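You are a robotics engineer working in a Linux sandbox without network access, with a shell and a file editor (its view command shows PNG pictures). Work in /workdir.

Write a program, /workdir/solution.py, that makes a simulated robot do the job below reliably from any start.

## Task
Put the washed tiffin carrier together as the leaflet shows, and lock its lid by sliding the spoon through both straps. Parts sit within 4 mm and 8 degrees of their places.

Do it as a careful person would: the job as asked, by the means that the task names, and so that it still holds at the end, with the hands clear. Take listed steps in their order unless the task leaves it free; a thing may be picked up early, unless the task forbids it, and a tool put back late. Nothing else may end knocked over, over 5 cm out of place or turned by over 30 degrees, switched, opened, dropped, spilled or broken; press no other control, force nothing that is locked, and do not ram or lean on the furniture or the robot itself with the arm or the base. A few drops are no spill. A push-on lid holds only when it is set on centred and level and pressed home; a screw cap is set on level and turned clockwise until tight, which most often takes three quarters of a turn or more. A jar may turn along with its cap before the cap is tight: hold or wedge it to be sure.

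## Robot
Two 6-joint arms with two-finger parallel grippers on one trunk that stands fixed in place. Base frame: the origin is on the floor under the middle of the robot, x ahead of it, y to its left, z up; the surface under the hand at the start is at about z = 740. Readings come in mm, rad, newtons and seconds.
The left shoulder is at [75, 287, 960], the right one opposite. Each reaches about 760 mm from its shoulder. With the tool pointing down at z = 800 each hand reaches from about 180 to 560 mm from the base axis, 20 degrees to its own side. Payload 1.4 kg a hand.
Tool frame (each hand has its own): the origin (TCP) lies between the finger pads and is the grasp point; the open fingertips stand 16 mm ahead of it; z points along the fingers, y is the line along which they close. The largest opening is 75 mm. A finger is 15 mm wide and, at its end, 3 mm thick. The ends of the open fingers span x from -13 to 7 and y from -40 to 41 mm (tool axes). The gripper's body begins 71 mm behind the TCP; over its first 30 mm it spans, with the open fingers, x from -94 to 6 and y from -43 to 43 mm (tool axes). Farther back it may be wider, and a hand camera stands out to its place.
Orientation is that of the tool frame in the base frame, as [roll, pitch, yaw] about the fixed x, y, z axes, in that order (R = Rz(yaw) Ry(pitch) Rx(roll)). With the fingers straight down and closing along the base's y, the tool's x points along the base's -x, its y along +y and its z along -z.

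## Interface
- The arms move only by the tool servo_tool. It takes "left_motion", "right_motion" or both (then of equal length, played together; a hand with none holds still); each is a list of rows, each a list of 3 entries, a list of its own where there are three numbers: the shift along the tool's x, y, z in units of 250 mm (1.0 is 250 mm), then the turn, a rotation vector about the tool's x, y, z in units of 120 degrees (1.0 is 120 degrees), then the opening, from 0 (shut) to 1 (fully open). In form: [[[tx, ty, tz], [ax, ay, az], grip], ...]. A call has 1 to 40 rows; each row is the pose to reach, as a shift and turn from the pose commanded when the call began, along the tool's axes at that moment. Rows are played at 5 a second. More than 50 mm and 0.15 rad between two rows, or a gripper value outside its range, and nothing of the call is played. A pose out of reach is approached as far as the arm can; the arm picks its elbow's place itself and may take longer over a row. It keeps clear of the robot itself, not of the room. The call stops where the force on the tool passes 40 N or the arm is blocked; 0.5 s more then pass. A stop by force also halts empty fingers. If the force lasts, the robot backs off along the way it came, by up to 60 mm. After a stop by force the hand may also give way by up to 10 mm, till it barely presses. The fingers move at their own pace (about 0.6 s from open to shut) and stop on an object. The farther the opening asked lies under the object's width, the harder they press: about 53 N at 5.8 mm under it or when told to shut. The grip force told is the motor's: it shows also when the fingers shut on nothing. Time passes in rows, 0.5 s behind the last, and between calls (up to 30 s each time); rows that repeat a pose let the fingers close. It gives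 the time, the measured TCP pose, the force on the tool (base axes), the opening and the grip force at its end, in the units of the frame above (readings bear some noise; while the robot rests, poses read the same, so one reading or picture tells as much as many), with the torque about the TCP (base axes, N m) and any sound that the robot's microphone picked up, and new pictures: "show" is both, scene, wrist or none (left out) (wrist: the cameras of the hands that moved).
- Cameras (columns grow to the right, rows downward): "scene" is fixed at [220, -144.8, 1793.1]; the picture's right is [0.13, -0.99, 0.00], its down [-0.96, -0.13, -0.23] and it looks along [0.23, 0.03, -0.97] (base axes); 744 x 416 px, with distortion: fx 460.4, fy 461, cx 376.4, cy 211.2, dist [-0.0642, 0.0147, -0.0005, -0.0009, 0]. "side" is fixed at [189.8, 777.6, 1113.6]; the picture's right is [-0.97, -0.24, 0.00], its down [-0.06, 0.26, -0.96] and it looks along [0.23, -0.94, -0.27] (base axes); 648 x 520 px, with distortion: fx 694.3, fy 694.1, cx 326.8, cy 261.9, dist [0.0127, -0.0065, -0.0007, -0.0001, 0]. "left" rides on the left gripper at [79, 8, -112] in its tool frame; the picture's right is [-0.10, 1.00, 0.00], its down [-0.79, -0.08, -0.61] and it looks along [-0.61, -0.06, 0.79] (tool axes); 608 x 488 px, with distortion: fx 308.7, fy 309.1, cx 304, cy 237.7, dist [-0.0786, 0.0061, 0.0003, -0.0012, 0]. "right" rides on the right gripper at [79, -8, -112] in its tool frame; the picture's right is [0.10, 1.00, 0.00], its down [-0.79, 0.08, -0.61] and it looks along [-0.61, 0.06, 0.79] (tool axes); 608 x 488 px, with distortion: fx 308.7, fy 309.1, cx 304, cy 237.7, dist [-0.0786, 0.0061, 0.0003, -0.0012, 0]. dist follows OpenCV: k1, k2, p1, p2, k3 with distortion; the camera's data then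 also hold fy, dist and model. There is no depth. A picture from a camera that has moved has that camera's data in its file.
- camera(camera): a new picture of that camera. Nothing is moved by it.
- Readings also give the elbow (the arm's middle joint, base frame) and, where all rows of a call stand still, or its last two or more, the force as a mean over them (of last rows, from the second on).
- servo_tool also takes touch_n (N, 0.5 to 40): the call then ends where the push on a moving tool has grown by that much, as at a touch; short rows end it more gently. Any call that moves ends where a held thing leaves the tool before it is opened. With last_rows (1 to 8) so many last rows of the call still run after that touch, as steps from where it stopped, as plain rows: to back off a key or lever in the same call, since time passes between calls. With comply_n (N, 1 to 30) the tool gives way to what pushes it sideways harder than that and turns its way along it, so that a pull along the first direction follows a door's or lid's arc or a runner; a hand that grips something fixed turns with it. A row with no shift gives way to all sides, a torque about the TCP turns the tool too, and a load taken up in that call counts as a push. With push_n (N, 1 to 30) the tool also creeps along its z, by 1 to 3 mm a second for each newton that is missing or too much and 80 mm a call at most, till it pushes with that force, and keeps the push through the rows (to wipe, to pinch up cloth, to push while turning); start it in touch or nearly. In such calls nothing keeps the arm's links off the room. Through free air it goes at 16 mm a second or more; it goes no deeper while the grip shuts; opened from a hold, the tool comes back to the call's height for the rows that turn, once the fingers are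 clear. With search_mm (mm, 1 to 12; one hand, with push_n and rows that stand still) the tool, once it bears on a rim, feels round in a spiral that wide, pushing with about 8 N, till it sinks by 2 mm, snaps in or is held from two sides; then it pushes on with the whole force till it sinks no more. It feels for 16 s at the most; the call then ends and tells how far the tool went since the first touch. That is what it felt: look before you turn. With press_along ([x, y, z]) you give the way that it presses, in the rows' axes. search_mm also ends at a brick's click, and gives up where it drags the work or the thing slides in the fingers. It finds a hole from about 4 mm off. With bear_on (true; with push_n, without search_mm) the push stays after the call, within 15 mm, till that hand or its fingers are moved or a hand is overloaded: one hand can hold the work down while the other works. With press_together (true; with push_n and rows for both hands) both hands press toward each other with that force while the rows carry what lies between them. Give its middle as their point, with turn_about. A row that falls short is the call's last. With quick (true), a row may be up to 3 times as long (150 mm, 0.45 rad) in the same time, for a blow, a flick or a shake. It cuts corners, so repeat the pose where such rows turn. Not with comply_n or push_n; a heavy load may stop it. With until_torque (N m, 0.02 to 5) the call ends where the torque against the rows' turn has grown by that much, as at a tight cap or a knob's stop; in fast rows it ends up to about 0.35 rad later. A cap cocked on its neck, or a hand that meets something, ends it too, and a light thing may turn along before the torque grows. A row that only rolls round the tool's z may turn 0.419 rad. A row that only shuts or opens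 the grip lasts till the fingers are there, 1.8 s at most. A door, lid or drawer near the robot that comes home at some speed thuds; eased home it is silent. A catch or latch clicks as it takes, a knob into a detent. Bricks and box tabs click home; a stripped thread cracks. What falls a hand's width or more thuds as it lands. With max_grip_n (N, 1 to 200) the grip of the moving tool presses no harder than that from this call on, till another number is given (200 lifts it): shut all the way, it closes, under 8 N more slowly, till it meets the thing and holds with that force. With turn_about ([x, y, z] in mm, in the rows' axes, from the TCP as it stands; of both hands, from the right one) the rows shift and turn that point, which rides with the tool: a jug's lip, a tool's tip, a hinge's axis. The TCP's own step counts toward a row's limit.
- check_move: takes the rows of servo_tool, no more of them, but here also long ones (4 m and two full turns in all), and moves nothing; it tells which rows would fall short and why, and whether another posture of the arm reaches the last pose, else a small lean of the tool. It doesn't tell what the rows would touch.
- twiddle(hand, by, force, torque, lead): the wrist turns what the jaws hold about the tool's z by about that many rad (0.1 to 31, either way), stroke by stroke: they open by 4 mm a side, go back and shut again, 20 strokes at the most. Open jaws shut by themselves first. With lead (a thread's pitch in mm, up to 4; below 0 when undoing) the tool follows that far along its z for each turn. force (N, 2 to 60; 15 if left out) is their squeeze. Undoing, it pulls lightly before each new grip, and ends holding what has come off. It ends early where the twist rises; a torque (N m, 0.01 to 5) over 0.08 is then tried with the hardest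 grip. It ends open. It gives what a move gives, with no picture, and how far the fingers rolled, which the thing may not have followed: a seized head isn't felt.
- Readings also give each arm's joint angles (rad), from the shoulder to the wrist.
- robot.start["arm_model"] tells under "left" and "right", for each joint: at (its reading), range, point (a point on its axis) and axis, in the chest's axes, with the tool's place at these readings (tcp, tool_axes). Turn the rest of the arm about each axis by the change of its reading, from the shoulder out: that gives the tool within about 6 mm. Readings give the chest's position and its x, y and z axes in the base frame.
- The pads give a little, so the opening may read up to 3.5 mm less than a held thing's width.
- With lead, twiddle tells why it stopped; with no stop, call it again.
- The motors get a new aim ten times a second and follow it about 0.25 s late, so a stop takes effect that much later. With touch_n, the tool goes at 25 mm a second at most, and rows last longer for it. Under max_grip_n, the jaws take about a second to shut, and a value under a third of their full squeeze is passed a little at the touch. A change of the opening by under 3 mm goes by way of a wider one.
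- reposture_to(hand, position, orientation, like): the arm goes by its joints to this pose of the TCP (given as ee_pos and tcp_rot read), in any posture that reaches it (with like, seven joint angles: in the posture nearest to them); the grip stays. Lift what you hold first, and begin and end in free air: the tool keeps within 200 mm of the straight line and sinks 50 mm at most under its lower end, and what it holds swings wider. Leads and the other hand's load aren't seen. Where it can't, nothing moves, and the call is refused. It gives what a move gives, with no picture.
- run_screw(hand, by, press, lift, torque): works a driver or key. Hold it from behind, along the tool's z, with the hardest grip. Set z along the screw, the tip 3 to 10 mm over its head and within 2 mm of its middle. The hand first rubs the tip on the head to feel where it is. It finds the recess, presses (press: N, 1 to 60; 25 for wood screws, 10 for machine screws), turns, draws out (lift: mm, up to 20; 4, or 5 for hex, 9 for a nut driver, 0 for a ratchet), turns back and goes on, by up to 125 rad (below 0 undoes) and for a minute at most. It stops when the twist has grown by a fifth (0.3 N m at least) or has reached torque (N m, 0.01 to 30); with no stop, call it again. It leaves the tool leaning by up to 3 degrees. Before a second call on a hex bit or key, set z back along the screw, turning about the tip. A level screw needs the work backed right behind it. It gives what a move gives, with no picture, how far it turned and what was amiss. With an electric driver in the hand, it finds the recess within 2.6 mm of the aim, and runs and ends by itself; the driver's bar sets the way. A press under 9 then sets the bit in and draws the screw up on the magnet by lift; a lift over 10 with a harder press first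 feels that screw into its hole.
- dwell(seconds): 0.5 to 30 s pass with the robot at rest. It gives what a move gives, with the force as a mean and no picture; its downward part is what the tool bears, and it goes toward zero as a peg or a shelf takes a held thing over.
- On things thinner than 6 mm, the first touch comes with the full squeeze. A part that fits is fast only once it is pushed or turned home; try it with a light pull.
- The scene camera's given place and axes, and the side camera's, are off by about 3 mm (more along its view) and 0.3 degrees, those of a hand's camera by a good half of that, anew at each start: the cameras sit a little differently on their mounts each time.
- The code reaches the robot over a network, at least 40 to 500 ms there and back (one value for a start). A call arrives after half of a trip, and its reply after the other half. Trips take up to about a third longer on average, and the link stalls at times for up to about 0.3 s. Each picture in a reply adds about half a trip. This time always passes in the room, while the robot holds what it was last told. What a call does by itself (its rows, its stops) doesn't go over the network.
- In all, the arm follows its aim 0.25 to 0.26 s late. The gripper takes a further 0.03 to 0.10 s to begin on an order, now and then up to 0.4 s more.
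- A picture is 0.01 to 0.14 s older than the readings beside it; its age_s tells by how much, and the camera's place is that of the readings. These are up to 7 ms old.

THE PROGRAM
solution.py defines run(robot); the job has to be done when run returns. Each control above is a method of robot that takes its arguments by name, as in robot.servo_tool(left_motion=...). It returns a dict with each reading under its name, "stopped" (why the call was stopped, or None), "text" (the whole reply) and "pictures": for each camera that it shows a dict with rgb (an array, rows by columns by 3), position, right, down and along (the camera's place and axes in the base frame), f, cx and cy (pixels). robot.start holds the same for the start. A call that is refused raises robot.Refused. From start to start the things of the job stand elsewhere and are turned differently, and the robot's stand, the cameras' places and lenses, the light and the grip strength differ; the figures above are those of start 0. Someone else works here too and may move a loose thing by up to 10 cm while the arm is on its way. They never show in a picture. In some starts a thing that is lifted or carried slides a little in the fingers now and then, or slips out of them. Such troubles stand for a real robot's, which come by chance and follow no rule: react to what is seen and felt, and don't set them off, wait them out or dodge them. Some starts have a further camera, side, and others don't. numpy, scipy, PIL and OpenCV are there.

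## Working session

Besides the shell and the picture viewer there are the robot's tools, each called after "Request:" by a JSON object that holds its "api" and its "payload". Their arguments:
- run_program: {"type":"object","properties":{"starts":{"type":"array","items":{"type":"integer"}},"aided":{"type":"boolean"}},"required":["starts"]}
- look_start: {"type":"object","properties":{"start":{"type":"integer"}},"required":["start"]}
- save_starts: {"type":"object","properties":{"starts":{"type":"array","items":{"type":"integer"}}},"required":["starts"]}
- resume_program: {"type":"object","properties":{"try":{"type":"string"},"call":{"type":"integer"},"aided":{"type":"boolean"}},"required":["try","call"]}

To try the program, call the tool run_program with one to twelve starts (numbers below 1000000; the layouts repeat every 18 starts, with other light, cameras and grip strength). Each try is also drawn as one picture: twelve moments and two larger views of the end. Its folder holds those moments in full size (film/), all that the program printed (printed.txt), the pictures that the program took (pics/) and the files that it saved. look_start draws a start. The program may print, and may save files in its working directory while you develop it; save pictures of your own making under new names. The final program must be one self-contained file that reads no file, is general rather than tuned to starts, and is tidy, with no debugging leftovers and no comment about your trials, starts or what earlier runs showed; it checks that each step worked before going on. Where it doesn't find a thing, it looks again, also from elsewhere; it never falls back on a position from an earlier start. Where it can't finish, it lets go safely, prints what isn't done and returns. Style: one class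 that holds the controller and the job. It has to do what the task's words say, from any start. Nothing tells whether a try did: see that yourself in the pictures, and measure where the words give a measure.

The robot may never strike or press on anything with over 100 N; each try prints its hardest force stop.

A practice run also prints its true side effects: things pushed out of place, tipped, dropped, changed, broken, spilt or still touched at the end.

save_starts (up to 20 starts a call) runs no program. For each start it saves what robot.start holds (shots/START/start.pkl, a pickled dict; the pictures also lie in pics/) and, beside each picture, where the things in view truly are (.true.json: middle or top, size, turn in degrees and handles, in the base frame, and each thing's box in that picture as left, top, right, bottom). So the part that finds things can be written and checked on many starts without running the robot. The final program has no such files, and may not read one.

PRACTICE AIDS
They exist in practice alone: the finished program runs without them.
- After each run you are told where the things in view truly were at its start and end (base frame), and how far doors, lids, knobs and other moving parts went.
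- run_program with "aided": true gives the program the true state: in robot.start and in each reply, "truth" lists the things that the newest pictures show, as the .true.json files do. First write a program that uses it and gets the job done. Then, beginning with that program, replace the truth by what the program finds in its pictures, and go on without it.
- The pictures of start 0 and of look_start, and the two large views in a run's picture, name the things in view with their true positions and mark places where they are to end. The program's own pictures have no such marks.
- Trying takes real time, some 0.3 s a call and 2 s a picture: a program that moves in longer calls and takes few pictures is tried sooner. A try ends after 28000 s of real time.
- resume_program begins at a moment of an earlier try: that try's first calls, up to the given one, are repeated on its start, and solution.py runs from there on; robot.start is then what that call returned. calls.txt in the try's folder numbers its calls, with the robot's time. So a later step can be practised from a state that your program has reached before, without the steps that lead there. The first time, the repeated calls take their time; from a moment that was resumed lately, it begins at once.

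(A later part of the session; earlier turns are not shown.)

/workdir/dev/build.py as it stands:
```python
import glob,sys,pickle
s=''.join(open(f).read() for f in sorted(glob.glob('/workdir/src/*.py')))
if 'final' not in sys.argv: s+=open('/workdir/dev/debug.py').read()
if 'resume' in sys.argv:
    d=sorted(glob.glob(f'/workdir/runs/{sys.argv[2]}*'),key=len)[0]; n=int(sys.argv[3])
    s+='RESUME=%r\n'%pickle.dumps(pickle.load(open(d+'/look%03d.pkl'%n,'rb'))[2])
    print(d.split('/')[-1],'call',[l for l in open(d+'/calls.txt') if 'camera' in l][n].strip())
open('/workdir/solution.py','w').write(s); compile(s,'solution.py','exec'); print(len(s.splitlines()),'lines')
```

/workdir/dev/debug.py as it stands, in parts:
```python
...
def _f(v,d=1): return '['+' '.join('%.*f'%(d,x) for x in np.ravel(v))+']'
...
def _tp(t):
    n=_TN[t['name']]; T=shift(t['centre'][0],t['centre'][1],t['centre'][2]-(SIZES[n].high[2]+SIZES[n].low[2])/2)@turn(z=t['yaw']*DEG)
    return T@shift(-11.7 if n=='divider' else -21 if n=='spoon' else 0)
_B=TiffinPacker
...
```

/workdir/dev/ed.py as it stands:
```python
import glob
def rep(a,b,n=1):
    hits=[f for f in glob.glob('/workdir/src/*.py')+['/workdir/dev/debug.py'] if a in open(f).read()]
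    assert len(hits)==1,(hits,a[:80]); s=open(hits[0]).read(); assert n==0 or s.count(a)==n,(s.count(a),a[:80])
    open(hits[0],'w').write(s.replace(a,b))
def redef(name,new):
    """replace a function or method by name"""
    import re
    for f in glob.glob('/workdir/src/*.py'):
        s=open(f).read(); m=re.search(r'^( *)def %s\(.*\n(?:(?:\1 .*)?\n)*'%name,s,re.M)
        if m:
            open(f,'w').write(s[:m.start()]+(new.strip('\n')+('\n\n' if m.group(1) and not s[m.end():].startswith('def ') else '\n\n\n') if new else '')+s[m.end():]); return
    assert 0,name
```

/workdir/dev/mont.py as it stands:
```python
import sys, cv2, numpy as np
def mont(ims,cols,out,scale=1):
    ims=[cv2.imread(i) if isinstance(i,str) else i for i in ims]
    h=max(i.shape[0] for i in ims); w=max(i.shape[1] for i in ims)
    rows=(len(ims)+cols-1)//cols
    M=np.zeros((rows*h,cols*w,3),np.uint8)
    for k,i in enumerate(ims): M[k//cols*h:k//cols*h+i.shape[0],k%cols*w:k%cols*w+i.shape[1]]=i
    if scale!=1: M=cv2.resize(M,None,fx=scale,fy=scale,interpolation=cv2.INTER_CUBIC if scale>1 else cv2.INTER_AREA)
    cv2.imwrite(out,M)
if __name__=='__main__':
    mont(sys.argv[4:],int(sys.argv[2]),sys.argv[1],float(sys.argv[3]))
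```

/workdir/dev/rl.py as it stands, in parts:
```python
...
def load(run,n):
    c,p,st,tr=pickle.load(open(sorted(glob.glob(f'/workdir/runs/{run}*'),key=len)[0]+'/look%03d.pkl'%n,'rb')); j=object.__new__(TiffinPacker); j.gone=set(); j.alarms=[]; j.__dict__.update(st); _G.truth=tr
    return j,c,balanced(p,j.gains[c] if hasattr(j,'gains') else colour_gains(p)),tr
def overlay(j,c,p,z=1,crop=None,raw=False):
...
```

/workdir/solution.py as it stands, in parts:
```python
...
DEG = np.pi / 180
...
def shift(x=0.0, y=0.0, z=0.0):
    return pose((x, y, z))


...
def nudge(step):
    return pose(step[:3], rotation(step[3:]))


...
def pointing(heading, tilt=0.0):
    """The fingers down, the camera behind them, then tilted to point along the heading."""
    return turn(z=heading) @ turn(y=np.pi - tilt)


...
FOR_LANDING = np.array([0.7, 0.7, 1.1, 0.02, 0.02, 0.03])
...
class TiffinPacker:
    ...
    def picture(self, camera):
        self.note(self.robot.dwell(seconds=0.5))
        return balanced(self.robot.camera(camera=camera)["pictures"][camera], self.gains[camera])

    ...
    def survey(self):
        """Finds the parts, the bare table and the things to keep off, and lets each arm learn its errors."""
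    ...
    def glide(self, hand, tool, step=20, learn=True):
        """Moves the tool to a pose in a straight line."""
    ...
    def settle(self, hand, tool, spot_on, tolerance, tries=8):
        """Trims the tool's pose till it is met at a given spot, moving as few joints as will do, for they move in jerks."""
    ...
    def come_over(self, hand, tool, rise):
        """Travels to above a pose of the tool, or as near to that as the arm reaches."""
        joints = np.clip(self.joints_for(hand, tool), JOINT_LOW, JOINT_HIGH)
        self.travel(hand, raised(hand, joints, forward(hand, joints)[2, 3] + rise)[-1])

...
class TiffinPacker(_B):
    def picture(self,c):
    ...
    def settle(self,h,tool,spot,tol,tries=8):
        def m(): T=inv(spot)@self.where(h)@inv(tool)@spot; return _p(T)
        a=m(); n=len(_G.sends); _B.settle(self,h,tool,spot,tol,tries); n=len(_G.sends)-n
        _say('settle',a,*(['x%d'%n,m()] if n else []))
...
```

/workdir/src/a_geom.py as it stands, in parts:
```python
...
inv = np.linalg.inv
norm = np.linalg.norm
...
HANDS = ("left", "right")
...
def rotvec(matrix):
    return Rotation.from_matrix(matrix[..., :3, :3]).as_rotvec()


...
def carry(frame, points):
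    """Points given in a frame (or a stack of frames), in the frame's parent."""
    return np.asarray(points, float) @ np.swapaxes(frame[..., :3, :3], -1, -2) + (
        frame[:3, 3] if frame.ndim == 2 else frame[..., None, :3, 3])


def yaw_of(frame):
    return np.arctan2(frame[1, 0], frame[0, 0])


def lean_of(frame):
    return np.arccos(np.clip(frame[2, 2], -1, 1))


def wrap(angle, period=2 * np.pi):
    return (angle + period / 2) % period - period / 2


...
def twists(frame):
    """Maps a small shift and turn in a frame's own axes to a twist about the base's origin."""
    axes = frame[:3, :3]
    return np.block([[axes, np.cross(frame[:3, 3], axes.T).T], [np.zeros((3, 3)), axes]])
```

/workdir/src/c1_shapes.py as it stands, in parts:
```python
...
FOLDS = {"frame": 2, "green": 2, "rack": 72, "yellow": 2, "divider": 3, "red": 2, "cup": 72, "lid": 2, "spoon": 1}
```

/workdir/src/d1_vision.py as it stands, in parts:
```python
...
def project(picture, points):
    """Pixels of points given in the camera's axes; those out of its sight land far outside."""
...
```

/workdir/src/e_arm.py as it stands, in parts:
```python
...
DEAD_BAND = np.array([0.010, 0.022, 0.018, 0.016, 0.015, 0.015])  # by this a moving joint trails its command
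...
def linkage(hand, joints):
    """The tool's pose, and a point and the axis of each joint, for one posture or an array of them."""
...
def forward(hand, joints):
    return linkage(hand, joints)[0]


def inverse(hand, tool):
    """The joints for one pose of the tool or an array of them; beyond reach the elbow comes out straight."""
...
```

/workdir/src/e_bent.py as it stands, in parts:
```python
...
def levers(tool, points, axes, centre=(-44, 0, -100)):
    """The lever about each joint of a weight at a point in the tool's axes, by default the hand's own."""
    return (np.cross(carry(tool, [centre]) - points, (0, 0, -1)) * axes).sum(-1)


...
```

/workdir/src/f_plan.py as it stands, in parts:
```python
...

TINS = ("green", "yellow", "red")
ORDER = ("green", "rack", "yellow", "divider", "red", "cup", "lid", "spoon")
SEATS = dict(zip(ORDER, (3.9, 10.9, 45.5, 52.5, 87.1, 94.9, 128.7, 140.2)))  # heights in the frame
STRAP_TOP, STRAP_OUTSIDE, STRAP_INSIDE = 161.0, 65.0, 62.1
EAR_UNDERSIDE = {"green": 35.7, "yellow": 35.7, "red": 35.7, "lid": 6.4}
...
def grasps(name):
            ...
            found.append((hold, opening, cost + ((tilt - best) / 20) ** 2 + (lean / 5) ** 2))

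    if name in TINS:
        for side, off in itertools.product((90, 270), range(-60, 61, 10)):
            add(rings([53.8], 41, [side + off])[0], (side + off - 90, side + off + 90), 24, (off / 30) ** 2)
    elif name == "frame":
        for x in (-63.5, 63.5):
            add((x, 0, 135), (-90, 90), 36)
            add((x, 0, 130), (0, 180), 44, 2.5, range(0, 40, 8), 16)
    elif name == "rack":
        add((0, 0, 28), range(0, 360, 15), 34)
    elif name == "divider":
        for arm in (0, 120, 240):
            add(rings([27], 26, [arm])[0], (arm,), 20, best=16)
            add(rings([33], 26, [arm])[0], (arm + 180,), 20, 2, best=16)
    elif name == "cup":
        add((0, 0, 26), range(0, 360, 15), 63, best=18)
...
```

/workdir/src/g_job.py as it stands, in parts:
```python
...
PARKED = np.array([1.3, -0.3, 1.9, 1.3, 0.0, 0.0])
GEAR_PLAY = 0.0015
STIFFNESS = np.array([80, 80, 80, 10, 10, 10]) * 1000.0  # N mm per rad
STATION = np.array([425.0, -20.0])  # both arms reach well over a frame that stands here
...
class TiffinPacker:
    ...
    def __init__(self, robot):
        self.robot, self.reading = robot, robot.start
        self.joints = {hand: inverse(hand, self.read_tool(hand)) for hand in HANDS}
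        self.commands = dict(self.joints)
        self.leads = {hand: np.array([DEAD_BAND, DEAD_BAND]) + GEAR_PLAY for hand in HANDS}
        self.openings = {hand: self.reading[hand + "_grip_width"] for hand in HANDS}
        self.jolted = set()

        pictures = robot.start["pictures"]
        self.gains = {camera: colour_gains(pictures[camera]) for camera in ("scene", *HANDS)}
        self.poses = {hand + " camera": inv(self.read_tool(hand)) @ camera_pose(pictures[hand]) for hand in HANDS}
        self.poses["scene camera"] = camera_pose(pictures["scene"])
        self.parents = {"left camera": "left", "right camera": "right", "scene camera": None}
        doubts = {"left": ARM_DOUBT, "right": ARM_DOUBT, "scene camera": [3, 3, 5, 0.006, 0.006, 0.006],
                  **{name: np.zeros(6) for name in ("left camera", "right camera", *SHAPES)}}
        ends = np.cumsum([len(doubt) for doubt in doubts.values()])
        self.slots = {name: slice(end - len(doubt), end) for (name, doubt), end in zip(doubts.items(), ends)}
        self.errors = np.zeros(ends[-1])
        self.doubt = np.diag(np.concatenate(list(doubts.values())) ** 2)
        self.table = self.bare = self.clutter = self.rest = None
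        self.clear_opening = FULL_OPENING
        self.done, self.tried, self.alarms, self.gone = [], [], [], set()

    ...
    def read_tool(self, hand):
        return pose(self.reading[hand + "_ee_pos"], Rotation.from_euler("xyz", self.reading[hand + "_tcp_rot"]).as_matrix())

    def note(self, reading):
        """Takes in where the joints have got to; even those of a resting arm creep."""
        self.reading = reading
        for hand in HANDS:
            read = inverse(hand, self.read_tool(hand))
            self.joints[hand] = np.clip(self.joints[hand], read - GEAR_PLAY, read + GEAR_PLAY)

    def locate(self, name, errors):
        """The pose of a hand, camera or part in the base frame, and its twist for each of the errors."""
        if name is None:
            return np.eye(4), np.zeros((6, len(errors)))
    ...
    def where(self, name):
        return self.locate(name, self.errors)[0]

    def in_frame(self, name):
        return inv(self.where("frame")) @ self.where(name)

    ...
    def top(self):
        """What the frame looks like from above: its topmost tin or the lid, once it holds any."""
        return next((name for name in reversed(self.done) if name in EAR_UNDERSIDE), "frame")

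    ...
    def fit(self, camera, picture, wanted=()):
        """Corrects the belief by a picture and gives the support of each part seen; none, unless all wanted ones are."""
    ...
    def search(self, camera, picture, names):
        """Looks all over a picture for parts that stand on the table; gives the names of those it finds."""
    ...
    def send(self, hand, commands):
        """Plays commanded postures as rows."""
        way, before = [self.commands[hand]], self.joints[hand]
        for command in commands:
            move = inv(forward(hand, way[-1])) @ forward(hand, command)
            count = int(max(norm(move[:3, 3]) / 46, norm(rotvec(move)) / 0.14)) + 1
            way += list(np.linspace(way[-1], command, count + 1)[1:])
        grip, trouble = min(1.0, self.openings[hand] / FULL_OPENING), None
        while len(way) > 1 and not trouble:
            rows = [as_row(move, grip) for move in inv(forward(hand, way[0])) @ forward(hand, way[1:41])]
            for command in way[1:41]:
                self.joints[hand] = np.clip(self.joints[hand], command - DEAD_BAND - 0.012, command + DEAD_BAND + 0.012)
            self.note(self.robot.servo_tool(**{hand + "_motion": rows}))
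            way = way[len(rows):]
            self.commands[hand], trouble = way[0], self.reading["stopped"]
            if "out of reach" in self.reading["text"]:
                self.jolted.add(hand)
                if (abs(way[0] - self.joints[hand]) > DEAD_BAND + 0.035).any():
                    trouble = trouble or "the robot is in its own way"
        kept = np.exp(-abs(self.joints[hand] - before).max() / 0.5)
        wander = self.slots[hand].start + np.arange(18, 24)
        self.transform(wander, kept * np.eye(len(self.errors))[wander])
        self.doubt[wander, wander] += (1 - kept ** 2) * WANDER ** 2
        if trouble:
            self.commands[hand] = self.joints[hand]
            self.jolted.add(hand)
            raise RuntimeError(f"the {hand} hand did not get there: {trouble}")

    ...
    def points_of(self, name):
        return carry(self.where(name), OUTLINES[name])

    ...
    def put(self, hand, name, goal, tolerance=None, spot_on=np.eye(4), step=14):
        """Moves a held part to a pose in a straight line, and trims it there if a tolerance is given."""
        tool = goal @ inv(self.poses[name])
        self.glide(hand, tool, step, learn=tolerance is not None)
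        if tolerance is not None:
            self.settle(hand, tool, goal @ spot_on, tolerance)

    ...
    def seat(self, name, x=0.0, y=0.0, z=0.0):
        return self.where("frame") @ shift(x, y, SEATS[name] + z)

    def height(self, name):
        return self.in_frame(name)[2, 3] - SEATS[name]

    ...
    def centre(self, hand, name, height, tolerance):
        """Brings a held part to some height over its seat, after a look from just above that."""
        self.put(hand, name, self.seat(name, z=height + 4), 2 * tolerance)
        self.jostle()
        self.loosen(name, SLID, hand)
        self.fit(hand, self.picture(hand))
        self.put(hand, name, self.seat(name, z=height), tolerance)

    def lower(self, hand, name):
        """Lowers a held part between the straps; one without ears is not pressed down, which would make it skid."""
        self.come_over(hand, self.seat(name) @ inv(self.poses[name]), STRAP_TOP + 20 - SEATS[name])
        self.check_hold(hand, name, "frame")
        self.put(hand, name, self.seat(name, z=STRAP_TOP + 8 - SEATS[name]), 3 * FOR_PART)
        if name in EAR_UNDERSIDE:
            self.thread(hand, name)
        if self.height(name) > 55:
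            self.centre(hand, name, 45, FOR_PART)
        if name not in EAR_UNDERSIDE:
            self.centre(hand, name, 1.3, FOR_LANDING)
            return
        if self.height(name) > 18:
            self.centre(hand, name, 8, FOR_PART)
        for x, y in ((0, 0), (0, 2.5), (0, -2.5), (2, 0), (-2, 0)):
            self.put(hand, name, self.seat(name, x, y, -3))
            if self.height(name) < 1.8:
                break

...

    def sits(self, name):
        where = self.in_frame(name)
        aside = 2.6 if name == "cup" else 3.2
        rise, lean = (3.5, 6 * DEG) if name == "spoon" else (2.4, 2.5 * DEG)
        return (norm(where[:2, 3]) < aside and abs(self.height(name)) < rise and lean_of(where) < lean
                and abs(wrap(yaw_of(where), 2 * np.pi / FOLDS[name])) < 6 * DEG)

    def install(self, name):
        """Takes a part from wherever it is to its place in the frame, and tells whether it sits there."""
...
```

```bash
cd /workdir && awk '/> pick cup/{f=1} /> pick lid/{f=0} f' runs/030_start19/log.txt | sed 's/^ *//' | cut -c1-170; cat > /tmp/b.py <<'E'
exec(open('/workdir/dev/rl.py').read())
import re
t=open('/workdir/runs/030_start19/log.txt').read(); n0=int(re.search(r'> lower \w+ cup.*\n *fit#(\d+)',t).group(1))
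ims=[]
for n in (n0,n0+2,n0+3):
    j,c,p,tr=load('030_start19',n); j.fit(c,p)
    print(n,*[(k,tr[k]['centre'],_f(j.where(k)[:3,3])) for k in ('frame','red','cup')])
    px=project(p,carry(inv(j.where(c+' camera')),j.points_of('cup'))).mean(0).astype(int)
    ims.append(overlay(j,c,p,1.6,(px[0]-170,max(0,px[1]-190),px[0]+170,max(0,px[1]-190)+340)))
mont(ims,3,'/workdir/v/b.png')
E
python3 /tmp/b.py
```

```text
> pick cup  c279 t598
plan cup 3.8 right [15 -20 25] tilt 24 [450 1 835] 1.1s
fit#70 right OK cup:89/82/0
fit#71 scene OK fra:156/74/80 cup:24/82/0 spo:57/88/88
fit#72 right OK cup:79/81/0
settle [0.2 3.4 1.6][-0.4 0.2 -0.6] x1 [1.1 0.4 1.4][0.8 0.6 -0.3]
settle [-0.7 1.1 0.3][-0.2 0.2 -0.0] x1 [0.2 0.8 0.6][0.0 0.3 0.0]
grip right 0 -> 5.4 50.8
fit#73 right OK cup:51/84/0
cup hold [13.4 -15.7 25.2] lean 1.8 tilt 2
plan cup 0.3 right [13 -16 25] tilt 24 [450 1 835] 0.1s
> lower right cup c295 t637
fit#74 right OK fra:168/77/77 cup:51/79/0
cup hold [19.5 -6.4 24.9] lean 0.3 rel [-2.8 -4.9 82.1][-0.4 -0.1 -0.5] frame [450.1 1.0 739.9] TRUE [-3.1 -4.9 82.5] yaw -0 tilt 0
settle [-2.3 -0.3 -0.4][-0.1 0.4 -0.0]
settle [-0.1 0.8 -1.0][-0.0 0.2 0.2]
fit#75 right OK fra:176/75/75 cup:52/80/0 lid:84/83/78
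settle [0.7 1.1 1.0][0.1 0.1 0.1] x1 [-0.1 -0.3 0.5][-0.3 0.3 0.6]
settle [0.5 -0.7 0.6][-0.1 0.1 0.1]
fit#76 right OK fra:193/79/78 cup:41/80/0 lid:81/84/79
settle [-0.2 0.3 -0.8][-0.1 -0.0 -0.1]
BEFORE cup world est [0.1 0.1 0.5] true [3 -1 1] 0 tin [452.0, 3.0, 851.0] toolx [-0.9 0.1]
AFTER cup world est [0.4 0.4 0.8] true [3 -1 0] 0 tin [452.0, 3.0, 851.0] toolx [-0.9 0.1]
grip right 20 -> 20.4 0.0
fit#77 right OK cup:89/81/0
cup rel [0.9 2.3 0.5][-0.0 0.0 -0.2] frame [449.8 1.6 740.0] TRUE [1.1 3.0 0.5] yaw -0 tilt 0
> install lid c312 t674
74 ('frame', [453.0, 3.0, 820.0], '[450.1 1.0 739.9]') ('red', [452.0, 3.0, 851.0], '[448.7 0.5 828.3]') ('cup', [448.0, 6.0, 931.0], '[444.8 3.5 917.0]')
76 ('frame', [453.0, 3.0, 820.0], '[450.0 1.0 740.0]') ('red', [452.0, 3.0, 851.0], '[448.4 0.5 828.3]') ('cup', [450.0, 4.0, 854.0], '[447.2 1.5 839.9]')
77 ('frame', [453.0, 3.0, 820.0], '[449.8 1.6 740.0]') ('red', [452.0, 3.0, 851.0], '[448.2 1.2 828.3]') ('cup', [456.0, 2.0, 849.0], '[451.9 0.6 835.4]')
```

View /workdir/v/b.png

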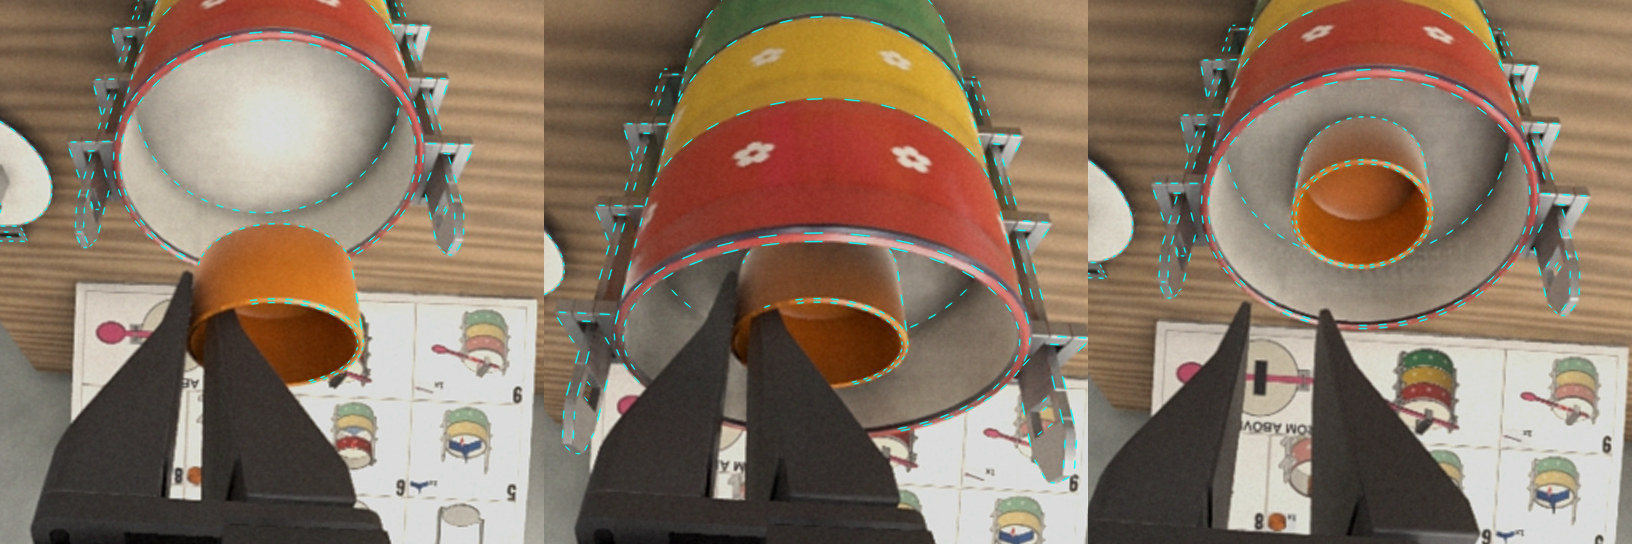

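```bash
cd /workdir && sed -n 1,36p src/e_bent.py; cat > /tmp/inn.py <<'E'
exec(open('/workdir/dev/rl.py').read())
import multiprocessing as mp
def one(run):
    out=[]; prev=None
    for n in range(200):
        try: j,c,p,tr=load(run,n)
        except Exception: break
        if c=='scene' or not j.load(c) or j.load(c) in('frame','spoon') or norm(j.in_frame(j.load(c))[:2,3])>15: prev=None; continue
        name=j.load(c); A=j.in_frame(c); a=j.in_frame(name); s=_B.fit(j,c,p)
        if s.get('frame',0)<.7: prev=None; continue
        B=j.in_frame(c); b=j.in_frame(name); read=inverse(c,j.read_tool(c))
        if prev is not None:
            out.append(dict(run=run,n=n,name=name,c=c,q=j.joints[c],dq=read-prev[0],s=(read-j.joints[c])/GEAR_PLAY,s0=prev[1],D=inv(A)@B,z=j.height(name),tool=j.where(c),d=j.where('frame')[:3,:3]@(b-a)[:3,3]))
        prev=(read,(read-j.joints[c])/GEAR_PLAY)
    return out
runs=[d.split('/')[-1] for k in sys.argv[1:] for d in glob.glob(f'/workdir/runs/{k}*')]
with mp.Pool(2) as P: R=sum(P.map(one,runs),[])
pickle.dump(R,open('/tmp/inn.pkl','wb')); print(len(R))
E
time python3 /tmp/inn.py 027 029 030
```

```text
# The true arm differs from its readings: by its base's pose, its joints' zeros, their sag under the hand's weight,
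# a part that wanders with the posture, and the hand's seat on the wrist.
WANDER = np.array([0.002, 0.002, 0.002, 0.003, 0.003, 0.003])
ARM_DOUBT = np.r_[4, 4, 5, [0.008] * 3, [0.01] * 3, [0.025] * 3, 0, 2e-5, 2e-5, 2e-4, 2e-4, 0, WANDER, 4, 4, 5, [0.03] * 3]


def levers(tool, points, axes, centre=(-44, 0, -100)):
    """The lever about each joint of a weight at a point in the tool's axes, by default the hand's own."""
    return (np.cross(carry(tool, [centre]) - points, (0, 0, -1)) * axes).sum(-1)


def arm_errors(hand, joints, errors):
    """What an arm's errors do to its base, to its joints and to its hand."""
    base, zeros, sag, wander, seat = errors.reshape(5, 6)
    return (pose(ROOT[hand]) @ nudge(base) @ pose(-ROOT[hand]),
            zeros + wander + sag * levers(*linkage(hand, joints)), nudge(seat))


def true_tool(hand, joints, errors):
    base, slip, seat = arm_errors(hand, joints, errors)
    return base @ forward(hand, joints + slip) @ seat


def true_inverse(hand, tool, errors):
    base, slip, seat = arm_errors(hand, inverse(hand, tool), errors)
    joints = inverse(hand, inv(base) @ tool @ inv(seat))
    return joints - arm_errors(hand, joints - slip, errors)[1]


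def error_twists(hand, joints):
    """The twist of the tool for each of the arm's errors."""
    tool, points, axes = linkage(hand, joints)
    turning = np.c_[np.cross(points, axes), axes].T
    return np.c_[twists(pose(ROOT[hand])), turning, turning * levers(tool, points, axes), turning, twists(tool)]


320
real	1m29.312s
user	2m43.094s
sys	0m3.204s
```

```bash
cd /workdir && cat > /tmp/a.py <<'E'
exec(open('/workdir/dev/rl.py').read())
R=pickle.load(open('/tmp/inn.pkl','rb'))
free=[r for r in R if r['name'] in('rack','divider','cup')]
d=np.array([r['d'] for r in free]); print(len(d),'rms',np.sqrt((d**2).mean(0)),'lateral',np.sort(norm(d[:,:2],axis=1))[::-1][:25].round(1))
for r in sorted(free,key=lambda r:-norm(r['d'][:2]))[:16]:
    tool,pts,ax=linkage(r['c'],r['q']); J=inv(twists(tool))@np.c_[np.cross(pts,ax),ax].T
    W=np.array([1/.3]*3+[1/.002]*3); y=np.r_[r['D'][:3,3],rotvec(r['D'])]
    dq=np.linalg.solve((J.T*W**2)@J+np.eye(6)/.006**2,(J.T*W**2)@y)
    print(r['run'][1:3],r['run'][9:],r['n'],r['name'][:3],_f(r['d']),'slip',_f(dq*1e3,0),'moved',_f(r['dq']*1e3,0),'ds',_f(r['s']-r['s0'],0),'lev',_f(levers(tool,pts,ax)[3:5],0))
E
python3 /tmp/a.py
```

```text
83 rms [0.85 1.15 0.59] lateral [4.8 2.9 2.9 2.8 2.7 2.6 2.5 2.4 2.4 2.2 2.2 2.  2.  2.  1.9 1.8 1.8 1.7 1.7 1.7 1.6 1.5 1.5 1.4 1.4]
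27 23 53 cup [-0.9 -4.8 2.2] slip [-6 -0 1 -1 0 -1] moved [-5 39 91 -130 -4 -0] ds [-2 1 -1 1 -1 -1] lev [66 -25]
27 3 72 cup [-0.9 2.8 -0.8] slip [3 1 -0 0 -1 -1] moved [8 18 112 -137 -2 4] ds [2 1 -1 0 0 -0] lev [37 11]
27 23 52 cup [1.1 2.7 0.5] slip [5 -0 -0 0 -1 0] moved [8 30 109 -140 6 8] ds [1 -0 0 0 1 2] lev [66 -26]
27 2 66 cup [-1.5 2.3 -0.6] slip [5 1 1 -2 -3 -1] moved [9 28 100 -129 -4 -1] ds [1 0 -1 1 -2 0] lev [56 -33]
30 19 75 cup [1.8 -2.0 0.1] slip [-5 1 -1 0 2 -3] moved [-14 -0 139 -154 -4 -28] ds [-1 0 -0 0 1 -1] lev [44 -20]
27 2 32 rac [-1.8 1.8 -1.0] slip [5 2 1 -1 0 1] moved [4 107 313 -424 -6 -3] ds [2 1 0 -0 0 0] lev [69 -11]
30 19 39 rac [1.4 2.0 -0.2] slip [4 0 1 -1 -3 -3] moved [3 77 60 -132 5 3] ds [2 0 -0 0 0 0] lev [56 10]
27 16 57 cup [-0.2 2.4 -0.6] slip [1 1 -1 0 1 2] moved [-4 -21 184 -179 -2 1] ds [-0 -1 2 -2 -0 0] lev [29 16]
27 13 37 rac [-1.6 1.8 -1.1] slip [5 2 1 -1 1 3] moved [-1 135 297 -431 -4 -9] ds [2 2 -0 1 -0 -0] lev [68 -10]
30 19 76 cup [-1.9 1.1 -0.9] slip [3 2 1 -1 -1 -2] moved [9 28 125 -143 -2 -4] ds [2 2 -0 2 0 2] lev [43 -20]
27 17 63 cup [1.4 -1.7 -1.0] slip [-5 2 0 0 -1 -2] moved [-12 37 91 -106 -17 -5] ds [-2 2 -0 0 -1 -2] lev [63 3]
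27 15 30 rac [-1.7 1.0 -0.5] slip [4 1 1 1 -0 3] moved [-0 69 361 -432 -7 0] ds [1 1 0 -0 -2 0] lev [36 -14]
30 13 45 rac [-1.4 1.4 -1.0] slip [4 1 1 -1 -1 3] moved [4 134 309 -433 -0 -8] ds [2 2 0 -0 0 0] lev [68 -10]
27 14 67 cup [0.9 1.7 -0.1] slip [4 0 0 1 -0 -0] moved [2 42 94 -141 -3 3] ds [1 0 -0 0 -0 -0] lev [64 -26]
27 16 42 div [1.4 -1.3 -0.2] slip [-3 1 -1 -1 3 2] moved [-5 26 258 -292 12 9] ds [-1 0 -1 1 2 2] lev [60 -3]
27 14 66 cup [-1.3 1.3 0.3] slip [-0 0 1 -2 0 -1] moved [0 22 118 -111 3 3] ds [0 0 -1 0 0 0] lev [63 -26]
```

```bash
cd /workdir && cat > /tmp/a.py <<'E'
exec(open('/workdir/dev/rl.py').read())
R=pickle.load(open('/tmp/inn.pkl','rb'))
for nm,free in (('loose',[r for r in R if r['name'] in('rack','divider','cup')]),('tins high',[r for r in R if r['name'] in EAR_UNDERSIDE and r['z']>STRAP_TOP-EAR_UNDERSIDE[r['name']]-SEATS[r['name']]+1])):
    X=[];Y=[];S=[]
    W=np.array([1/.5]*3+[1/.003]*3)
    for r in free:
        tool,pts,ax=linkage(r['c'],r['q']); J=inv(twists(tool))@np.c_[np.cross(pts,ax),ax].T
        y=np.r_[r['D'][:3,3],rotvec(r['D'])]
        X.append(W[:,None]*J*(r['s']-r['s0'])); Y.append(W*y)
        S.append(np.linalg.solve((J.T*W**2)@J+np.eye(6)/.006**2,(J.T*W**2)@y)*1e3)
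    X=np.concatenate(X);Y=np.concatenate(Y); k=np.linalg.lstsq(X,Y,rcond=None)[0]
    print(nm,len(free),k*1e3,'+-',np.sqrt(np.diag(inv(X.T@X)))*1e3*np.std(Y-X@k),'rms',Y.reshape(-1,6).std(0)/W*[1,1,1,1e3,1e3,1e3],(Y-X@k).reshape(-1,6).std(0)/W*[1,1,1,1e3,1e3,1e3])
    S=np.array(S); ds=np.array([r['s']-r['s0'] for r in free]); mv=np.array([r['dq'] for r in free])*1e3
    if nm=='loose':
        for i in np.argsort(ds[:,0]): print('(%.1f %.0f %.0f)'%(ds[i,0],mv[i,0],S[i,0]),end='')
        print()
E
python3 /tmp/a.py
```

```text
loose 83 [1.88 1.11 1.39 1.3  1.1  1.43] +- [0.09 0.12 0.17 0.29 0.17 0.25] rms [0.74 1.03 0.45 2.28 1.37 2.96] [0.47 0.66 0.35 1.95 1.14 2.33]
(-1.8 -4 -4)(-1.8 -4 -2)(-1.7 -2 -2)(-1.7 -5 -6)(-1.7 -12 -5)(-1.6 -3 -4)(-1.6 4 0)(-1.5 -3 -1)(-1.5 -14 -5)(-1.4 -8 -4)(-1.4 -6 -2)(-1.2 -9 -2)(-1.2 -8 0)(-1.1 -5 -3)(-1.0 -5 -2)(-0.7 -3 0)(-0.7 -0 -1)(-0.6 6 2)(-0.6 7 1)(-0.4 5 0)(-0.3 1 0)(-0.2 -0 -2)(-0.2 -2 -1)(-0.2 2 -2)(-0.2 -4 1)(-0.2 2 0)(-0.1 -7 -2)(-0.1 -2 1)(-0.1 -2 -1)(-0.1 -1 3)(-0.1 -6 -1)(-0.1 -1 -2)(-0.1 -5 1)(-0.1 -0 1)(-0.0 1 -0)(-0.0 -2 1)(0.0 -9 -2)(0.0 3 1)(0.0 -5 1)(0.0 -5 -2)(0.0 3 1)(0.0 -1 -0)(0.1 5 -1)(0.1 -2 -2)(0.1 1 1)(0.1 -5 -1)(0.1 -1 -1)(0.1 -11 2)(0.2 -3 -2)(0.2 4 2)(0.2 0 -0)(0.2 37 2)(0.3 0 1)(0.3 -2 -1)(0.4 0 -1)(0.4 -1 -1)(0.4 1 1)(0.5 -1 -0)(0.6 1 1)(0.6 -1 0)(0.7 -0 3)(0.9 6 1)(0.9 2 4)(0.9 6 -0)(1.0 1 0)(1.0 6 3)(1.3 5 3)(1.3 9 5)(1.4 5 2)(1.4 8 4)(1.5 3 1)(1.5 1 -1)(1.5 6 0)(1.6 3 4)(1.6 1 2)(1.7 -1 5)(1.7 -2 2)(1.9 4 3)(1.9 10 5)(1.9 4 5)(1.9 9 3)(1.9 6 2)(1.9 8 3)
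tins high 85 [2.03 0.92 1.03 1.04 0.9  1.29] +- [0.08 0.11 0.12 0.15 0.17 0.22] rms [1.   0.89 0.42 2.42 1.67 2.66] [0.57 0.53 0.31 1.68 1.4  1.69]
```

```bash
cd /workdir && sed -i 's/add((x, 0, 130), (0, 180), 44, 2.5,/add((x, 0, 130), (0, 180), 44, 1.5,/' src/f_plan.py && python3 dev/build.py && cat >> solution.py <<'E'
def run(robot):
    j=_B(robot); j.survey(); out=[]; rng=np.random.default_rng(1)
    for h,hd in (('right',.5),('left',-.6)):
        T=shift(440,-10,880)@pointing(hd,24*DEG); j.come_over(h,T,10)
        for k in range(36):
            G=shift(*rng.normal(0,2,3))@T@nudge(np.r_[0,0,0,rng.normal(0,.006,3)])
            if k%3==0: j.glide(h,shift(z=rng.normal(0,4))@G,14)
            else: j.settle(h,G,G,FOR_LANDING*.7,1)
            sl=j.slots[h].start+np.arange(18,24); j.doubt[sl,sl]+=.003**2
            s=j.fit(h,j.picture(h)); out.append((h,k,inverse(h,j.read_tool(h)),j.commands[h].copy(),j.where(h),len(s)))
    _pk.dump(out,open('exp.pkl','wb'))
E
```

```text
1760 lines
```

Request:
{"api": "run_program", "payload": {"starts": [2], "aided": true}}

```text
start 2: the program ran to its end; ended at 377 s after 230 calls; force stops 0; side effects: none; picture: runs/031_start2/film.png
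truly, at the start (base frame, mm): tiffin frame middle [582.0, 68.0, 820.0], turned -72.0 degrees; green tin middle [389.0, -184.0, 763.0], turned -5.0 degrees; yellow tin middle [556.0, 299.0, 763.0], turned -97.0 degrees; red tin middle [374.0, 301.0, 763.0], turned -153.0 degrees; rice rack middle [437.0, 124.0, 755.0], turned -82.0 degrees; divider middle [443.0, -52.0, 755.0], turned -17.0 degrees; sauce cup middle [630.0, -73.0, 754.0], turned 52.0 degrees; tiffin lid middle [580.0, -222.0, 762.0], turned 158.0 degrees; long spoon middle [335.0, 33.0, 757.0], turned -83.0 degrees; spoon rest middle [335.0, 36.0, 748.0], turned -83.0 degrees; thumb nut middle [356.0, 480.0, 748.0], turned -90.0 degrees; new washer middle [441.0, 475.0, 759.0], turned -90.0 degrees; knurled headgear middle [526.0, 465.0, 778.0], turned -90.0 degrees
truly, at the end (base frame, mm): tiffin frame middle [582.0, 68.0, 820.0], turned -72.0 degrees; green tin middle [389.0, -184.0, 763.0], turned -5.0 degrees; yellow tin middle [556.0, 299.0, 763.0], turned -97.0 degrees; red tin middle [374.0, 301.0, 763.0], turned -153.0 degrees; rice rack middle [437.0, 124.0, 755.0], turned -82.0 degrees; divider middle [443.0, -52.0, 755.0], turned -17.0 degrees; sauce cup middle [630.0, -73.0, 754.0], turned 52.0 degrees; tiffin lid middle [580.0, -222.0, 762.0], turned 158.0 degrees; long spoon middle [335.0, 33.0, 757.0], turned -83.0 degrees; spoon rest middle [335.0, 36.0, 748.0], turned -83.0 degrees; tiffin leaflet middle [785.0, 50.0, 873.0], turned -90.0 degrees
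```

```bash
cd /workdir && python3 dev/build.py; cat > /tmp/a.py <<'E'
exec(open('/workdir/dev/rl.py').read())
O=pickle.load(open(glob.glob('/workdir/runs/031*/exp.pkl')[0],'rb'))
for h in HANDS:
    o=[x for x in O if x[0]==h]; print(h,min(x[5] for x in o))
    for play in (0,.0005,.001,.0015):
        q=o[0][2].copy(); E=[]
        for x in o:
            q=np.clip(q,x[2]-play,x[2]+play); D=inv(forward(h,q))@x[4]; E.append(np.r_[D[:3,3],rotvec(D)*1e3])
        E=np.diff(E[2:],axis=0); print(play,E.std(0),abs(E).max(0))
E
python3 /tmp/a.py
```

```text
1760 lines
left 5
0 [0.17 1.05 0.35 1.63 0.74 2.09] [0.44 2.51 0.85 3.93 2.07 5.68]
0.0005 [0.36 1.25 0.4  1.61 1.11 2.45] [0.8  2.45 1.03 3.38 2.99 5.14]
0.001 [0.6  1.53 0.51 1.83 1.87 3.14] [1.29 2.97 1.36 3.68 4.84 7.09]
0.0015 [0.84 1.84 0.64 2.18 2.69 3.97] [1.84 3.56 1.73 4.93 6.83 9.08]
right 7
0 [0.25 0.93 0.18 1.64 0.9  2.37] [0.45 2.09 0.5  3.5  2.24 5.46]
0.0005 [0.29 1.12 0.22 1.46 1.09 2.44] [0.78 2.77 0.51 3.23 3.09 5.54]
0.001 [0.45 1.38 0.36 1.48 1.69 2.85] [1.4  3.46 0.71 3.7  5.21 6.38]
0.0015 [0.63 1.64 0.57 1.8  2.36 3.39] [1.88 4.15 1.15 5.34 6.98 8.14]
```

```bash
cd /workdir && cat > /tmp/a.py <<'E'
exec(open('/workdir/dev/rl.py').read())
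O=pickle.load(open(glob.glob('/workdir/runs/031*/exp.pkl')[0],'rb'))
for h in HANDS:
    o=[x for x in O if x[0]==h]; D=[inv(forward(h,x[2]))@x[4] for x in o]; S=[]
    for x,d in zip(o,D):
        tool,pts,ax=linkage(h,x[2]); J=inv(twists(tool))@np.c_[np.cross(pts,ax),ax].T; d=d@inv(D[10])
        W=np.array([1/.2]*3+[1/.001]*3); S.append(np.linalg.solve((J.T*W**2)@J+np.eye(6)/.006**2,(J.T*W**2)@np.r_[d[:3,3],rotvec(d)])*1e3)
    S=np.array(S); S-=S[2:].mean(0); print(h,S[2:].std(0))
    print(' '.join('(%.1f %.0f|%.1f)'%((o[k][2]-o[k-1][2])[0]*1e3,(o[k][3]-o[k][2])[0]*1e3,S[k,0]) for k in range(1,len(o))))
E
python3 /tmp/a.py
```

```text
left [1.47 0.72 0.97 1.06 1.05 0.69]
(0.3 2|-1.7) (-0.6 3|-1.4) (6.5 -2|1.3) (-0.1 -1|1.4) (-9.8 1|-1.2) (5.6 -0|0.7) (-1.4 1|2.2) (1.0 -0|1.3) (-4.1 1|-1.5) (0.9 1|-2.9) (10.6 -0|1.8) (-13.2 1|-1.5) (7.9 1|0.6) (-10.2 1|-0.9) (5.7 1|2.1) (0.4 -1|1.7) (-0.7 0|2.2) (-4.4 1|-1.8) (12.3 -1|1.5) (0.2 -1|1.5) (-11.1 2|0.0) (0.2 2|0.1) (1.3 0|-1.3) (13.7 -1|-0.9) (-0.0 -1|-0.7) (-12.5 2|-0.8) (5.0 -2|2.2) (1.1 -2|0.0) (-1.6 0|1.8) (-3.9 2|-1.4) (-0.2 2|-1.5) (0.2 2|-1.6) (-2.7 2|-1.0) (0.6 1|-1.3) (-0.4 1|-0.6)
right [1.35 0.55 1.05 1.06 0.98 0.86]
(-0.3 -0|-0.7) (-2.4 2|1.9) (11.2 0|-1.6) (-1.5 1|-0.2) (8.5 -0|1.2) (-16.5 2|-1.5) (0.3 2|-2.3) (17.2 -2|-0.6) (-19.9 3|-0.8) (-0.2 3|-0.5) (1.0 2|-1.7) (5.6 -1|0.2) (-0.7 0|1.1) (1.7 -2|-0.4) (4.0 -2|1.6) (-0.4 -0|1.4) (-11.2 1|-2.6) (12.8 -1|-0.2) (0.1 -1|-0.1) (-12.9 2|-0.7) (7.6 1|0.2) (-1.3 1|1.8) (1.3 -0|0.8) (0.9 1|0.2) (-1.0 1|1.4) (0.3 1|0.9) (-7.0 3|-2.7) (14.1 -0|0.9) (-14.0 2|-2.3) (11.6 0|2.5) (0.4 -0|1.6) (-15.1 2|-0.4) (13.5 2|0.3) (0.5 -0|0.2) (-0.5 1|0.3)
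```

```bash
cd /workdir && cat > /tmp/a.py <<'E'
exec(open('/workdir/dev/rl.py').read())
O=pickle.load(open(glob.glob('/workdir/runs/031*/exp.pkl')[0],'rb'))
for h in HANDS:
    o=[x for x in O if x[0]==h]
    for play,g in ((.002,0),(.002,.5),(.003,.33),(.004,.25)):
        q=o[0][2][0]; E=[]
        for x in o:
            q=np.clip(q,x[2][0]-play,x[2][0]+play); D=inv(forward(h,x[2]+np.eye(6)[0]*g*(x[2][0]-q)))@x[4]; E.append(np.r_[D[:3,3],rotvec(D)*1e3])
        E=np.diff(E[2:],axis=0); print(play,g,E.std(0)[1].round(2),abs(E).max(0)[1].round(2))
E
python3 /tmp/a.py; cat > /tmp/e.py <<'E'
exec(open('/workdir/dev/ed.py').read())
rep("GEAR_PLAY = 0.0015\n","GEAR_PLAY = 0.0025  # rad\n")
rep("np.array([DEAD_BAND, DEAD_BAND]) + GEAR_PLAY for","np.array([DEAD_BAND, DEAD_BAND]) for")
rep("""        self.commands = dict(self.joints)
""","""        self.commands = dict(self.joints)
        self.past_headings = {hand: self.joints[hand][0] for hand in HANDS}
""")
redef('note','''
    def note(self, reading):
        """Takes in where the joints have got to; the first, which bears no weight, coasts on within its play."""
        self.reading = reading
        for hand in HANDS:
            joints = self.joints[hand] = inverse(hand, self.read_tool(hand))
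            turned = np.clip(joints[0] - self.past_headings[hand], -GEAR_PLAY, GEAR_PLAY)
            self.past_headings[hand] = joints[0] - turned
            joints[0] += 0.4 * turned
''')
rep("""            for command in way[1:41]:
                self.joints[hand] = np.clip(self.joints[hand], command - DEAD_BAND - 0.012, command + DEAD_BAND + 0.012)
""","")
rep("self.put(hand, name, self.seat(name, z=height + 4), 2 * tolerance)","self.put(hand, name, self.seat(name, z=height + 4), 1.5 * tolerance)")
rep('aside = 2.6 if name == "cup" else 3.2','aside = 2.4 if name == "cup" else 3.2')
E
python3 /tmp/e.py; python3 dev/build.py; grep -n "GEAR_PLAY" src/*
```

```text
0.002 0 1.05 2.51
0.002 0.5 0.65 1.74
0.003 0.33 0.67 1.86
0.004 0.25 0.7 1.77
0.002 0 0.93 2.09
0.002 0.5 0.68 2.32
0.003 0.33 0.66 2.25
0.004 0.25 0.64 2.16
1761 lines
src/g_job.py:4:GEAR_PLAY = 0.0025  # rad
src/g_job.py:70:            turned = np.clip(joints[0] - self.past_headings[hand], -GEAR_PLAY, GEAR_PLAY)
```

```bash
cd /workdir && cat > /tmp/e.py <<'E'
exec(open('/workdir/dev/ed.py').read())
redef('seat','''
    def middles(self, name):
        """What a part has to be centred on: the frame, and the tin too if it lies loose in one."""
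        return np.array([self.in_frame(other)[:2, 3] for other in ("frame", self.top() if name in INSERTS else "frame")])

    def seat(self, name, x=0.0, y=0.0, z=0.0):
        return self.where("frame") @ shift(*self.middles(name).mean(0) + (x, y), SEATS[name] + z)
''')
redef('sits','''
    def sits(self, name):
        where = self.in_frame(name)
        rise, lean = (3.5, 6 * DEG) if name == "spoon" else (2.4, 2.5 * DEG)
        return (norm(where[:2, 3] - self.middles(name), axis=1).max() < (2.8 if name == "cup" else 3.2)
                and abs(self.height(name)) < rise and lean_of(where) < lean
                and abs(wrap(yaw_of(where), 2 * np.pi / FOLDS[name])) < 6 * DEG)
''')
rep('''TINS = ("green", "yellow", "red")''','''TINS, INSERTS = ("green", "yellow", "red"), ("rack", "divider", "cup")''')
rep('''        if name not in EAR_UNDERSIDE:
            self.centre''','''        if name in INSERTS:
            self.centre''')
E
python3 /tmp/e.py; python3 dev/build.py
cat > dev/chk.py <<'E'
# end check from the last truth pickles of aided runs
exec(open('/workdir/dev/rl.py').read())
for d in sorted(glob.glob(f'/workdir/runs/{sys.argv[1]}*')):
    o={}
    for f in sorted(glob.glob(d+'/look*.pkl')):
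        tr=pickle.load(open(f,'rb'))[3]
        if 'frame' in tr:
            for n in tr: o[n]=inv(_tp(tr['frame']))@_tp(tr[n])
    print(d.split('/')[-1],*['%s %.1f/%.0f'%(n[:3],norm(o[n][:2,3]),wrap(yaw_of(o[n]),np.pi/3)/DEG if FOLDS[n]<9 else 0) for n in ORDER])
E
```

```text
1765 lines
```

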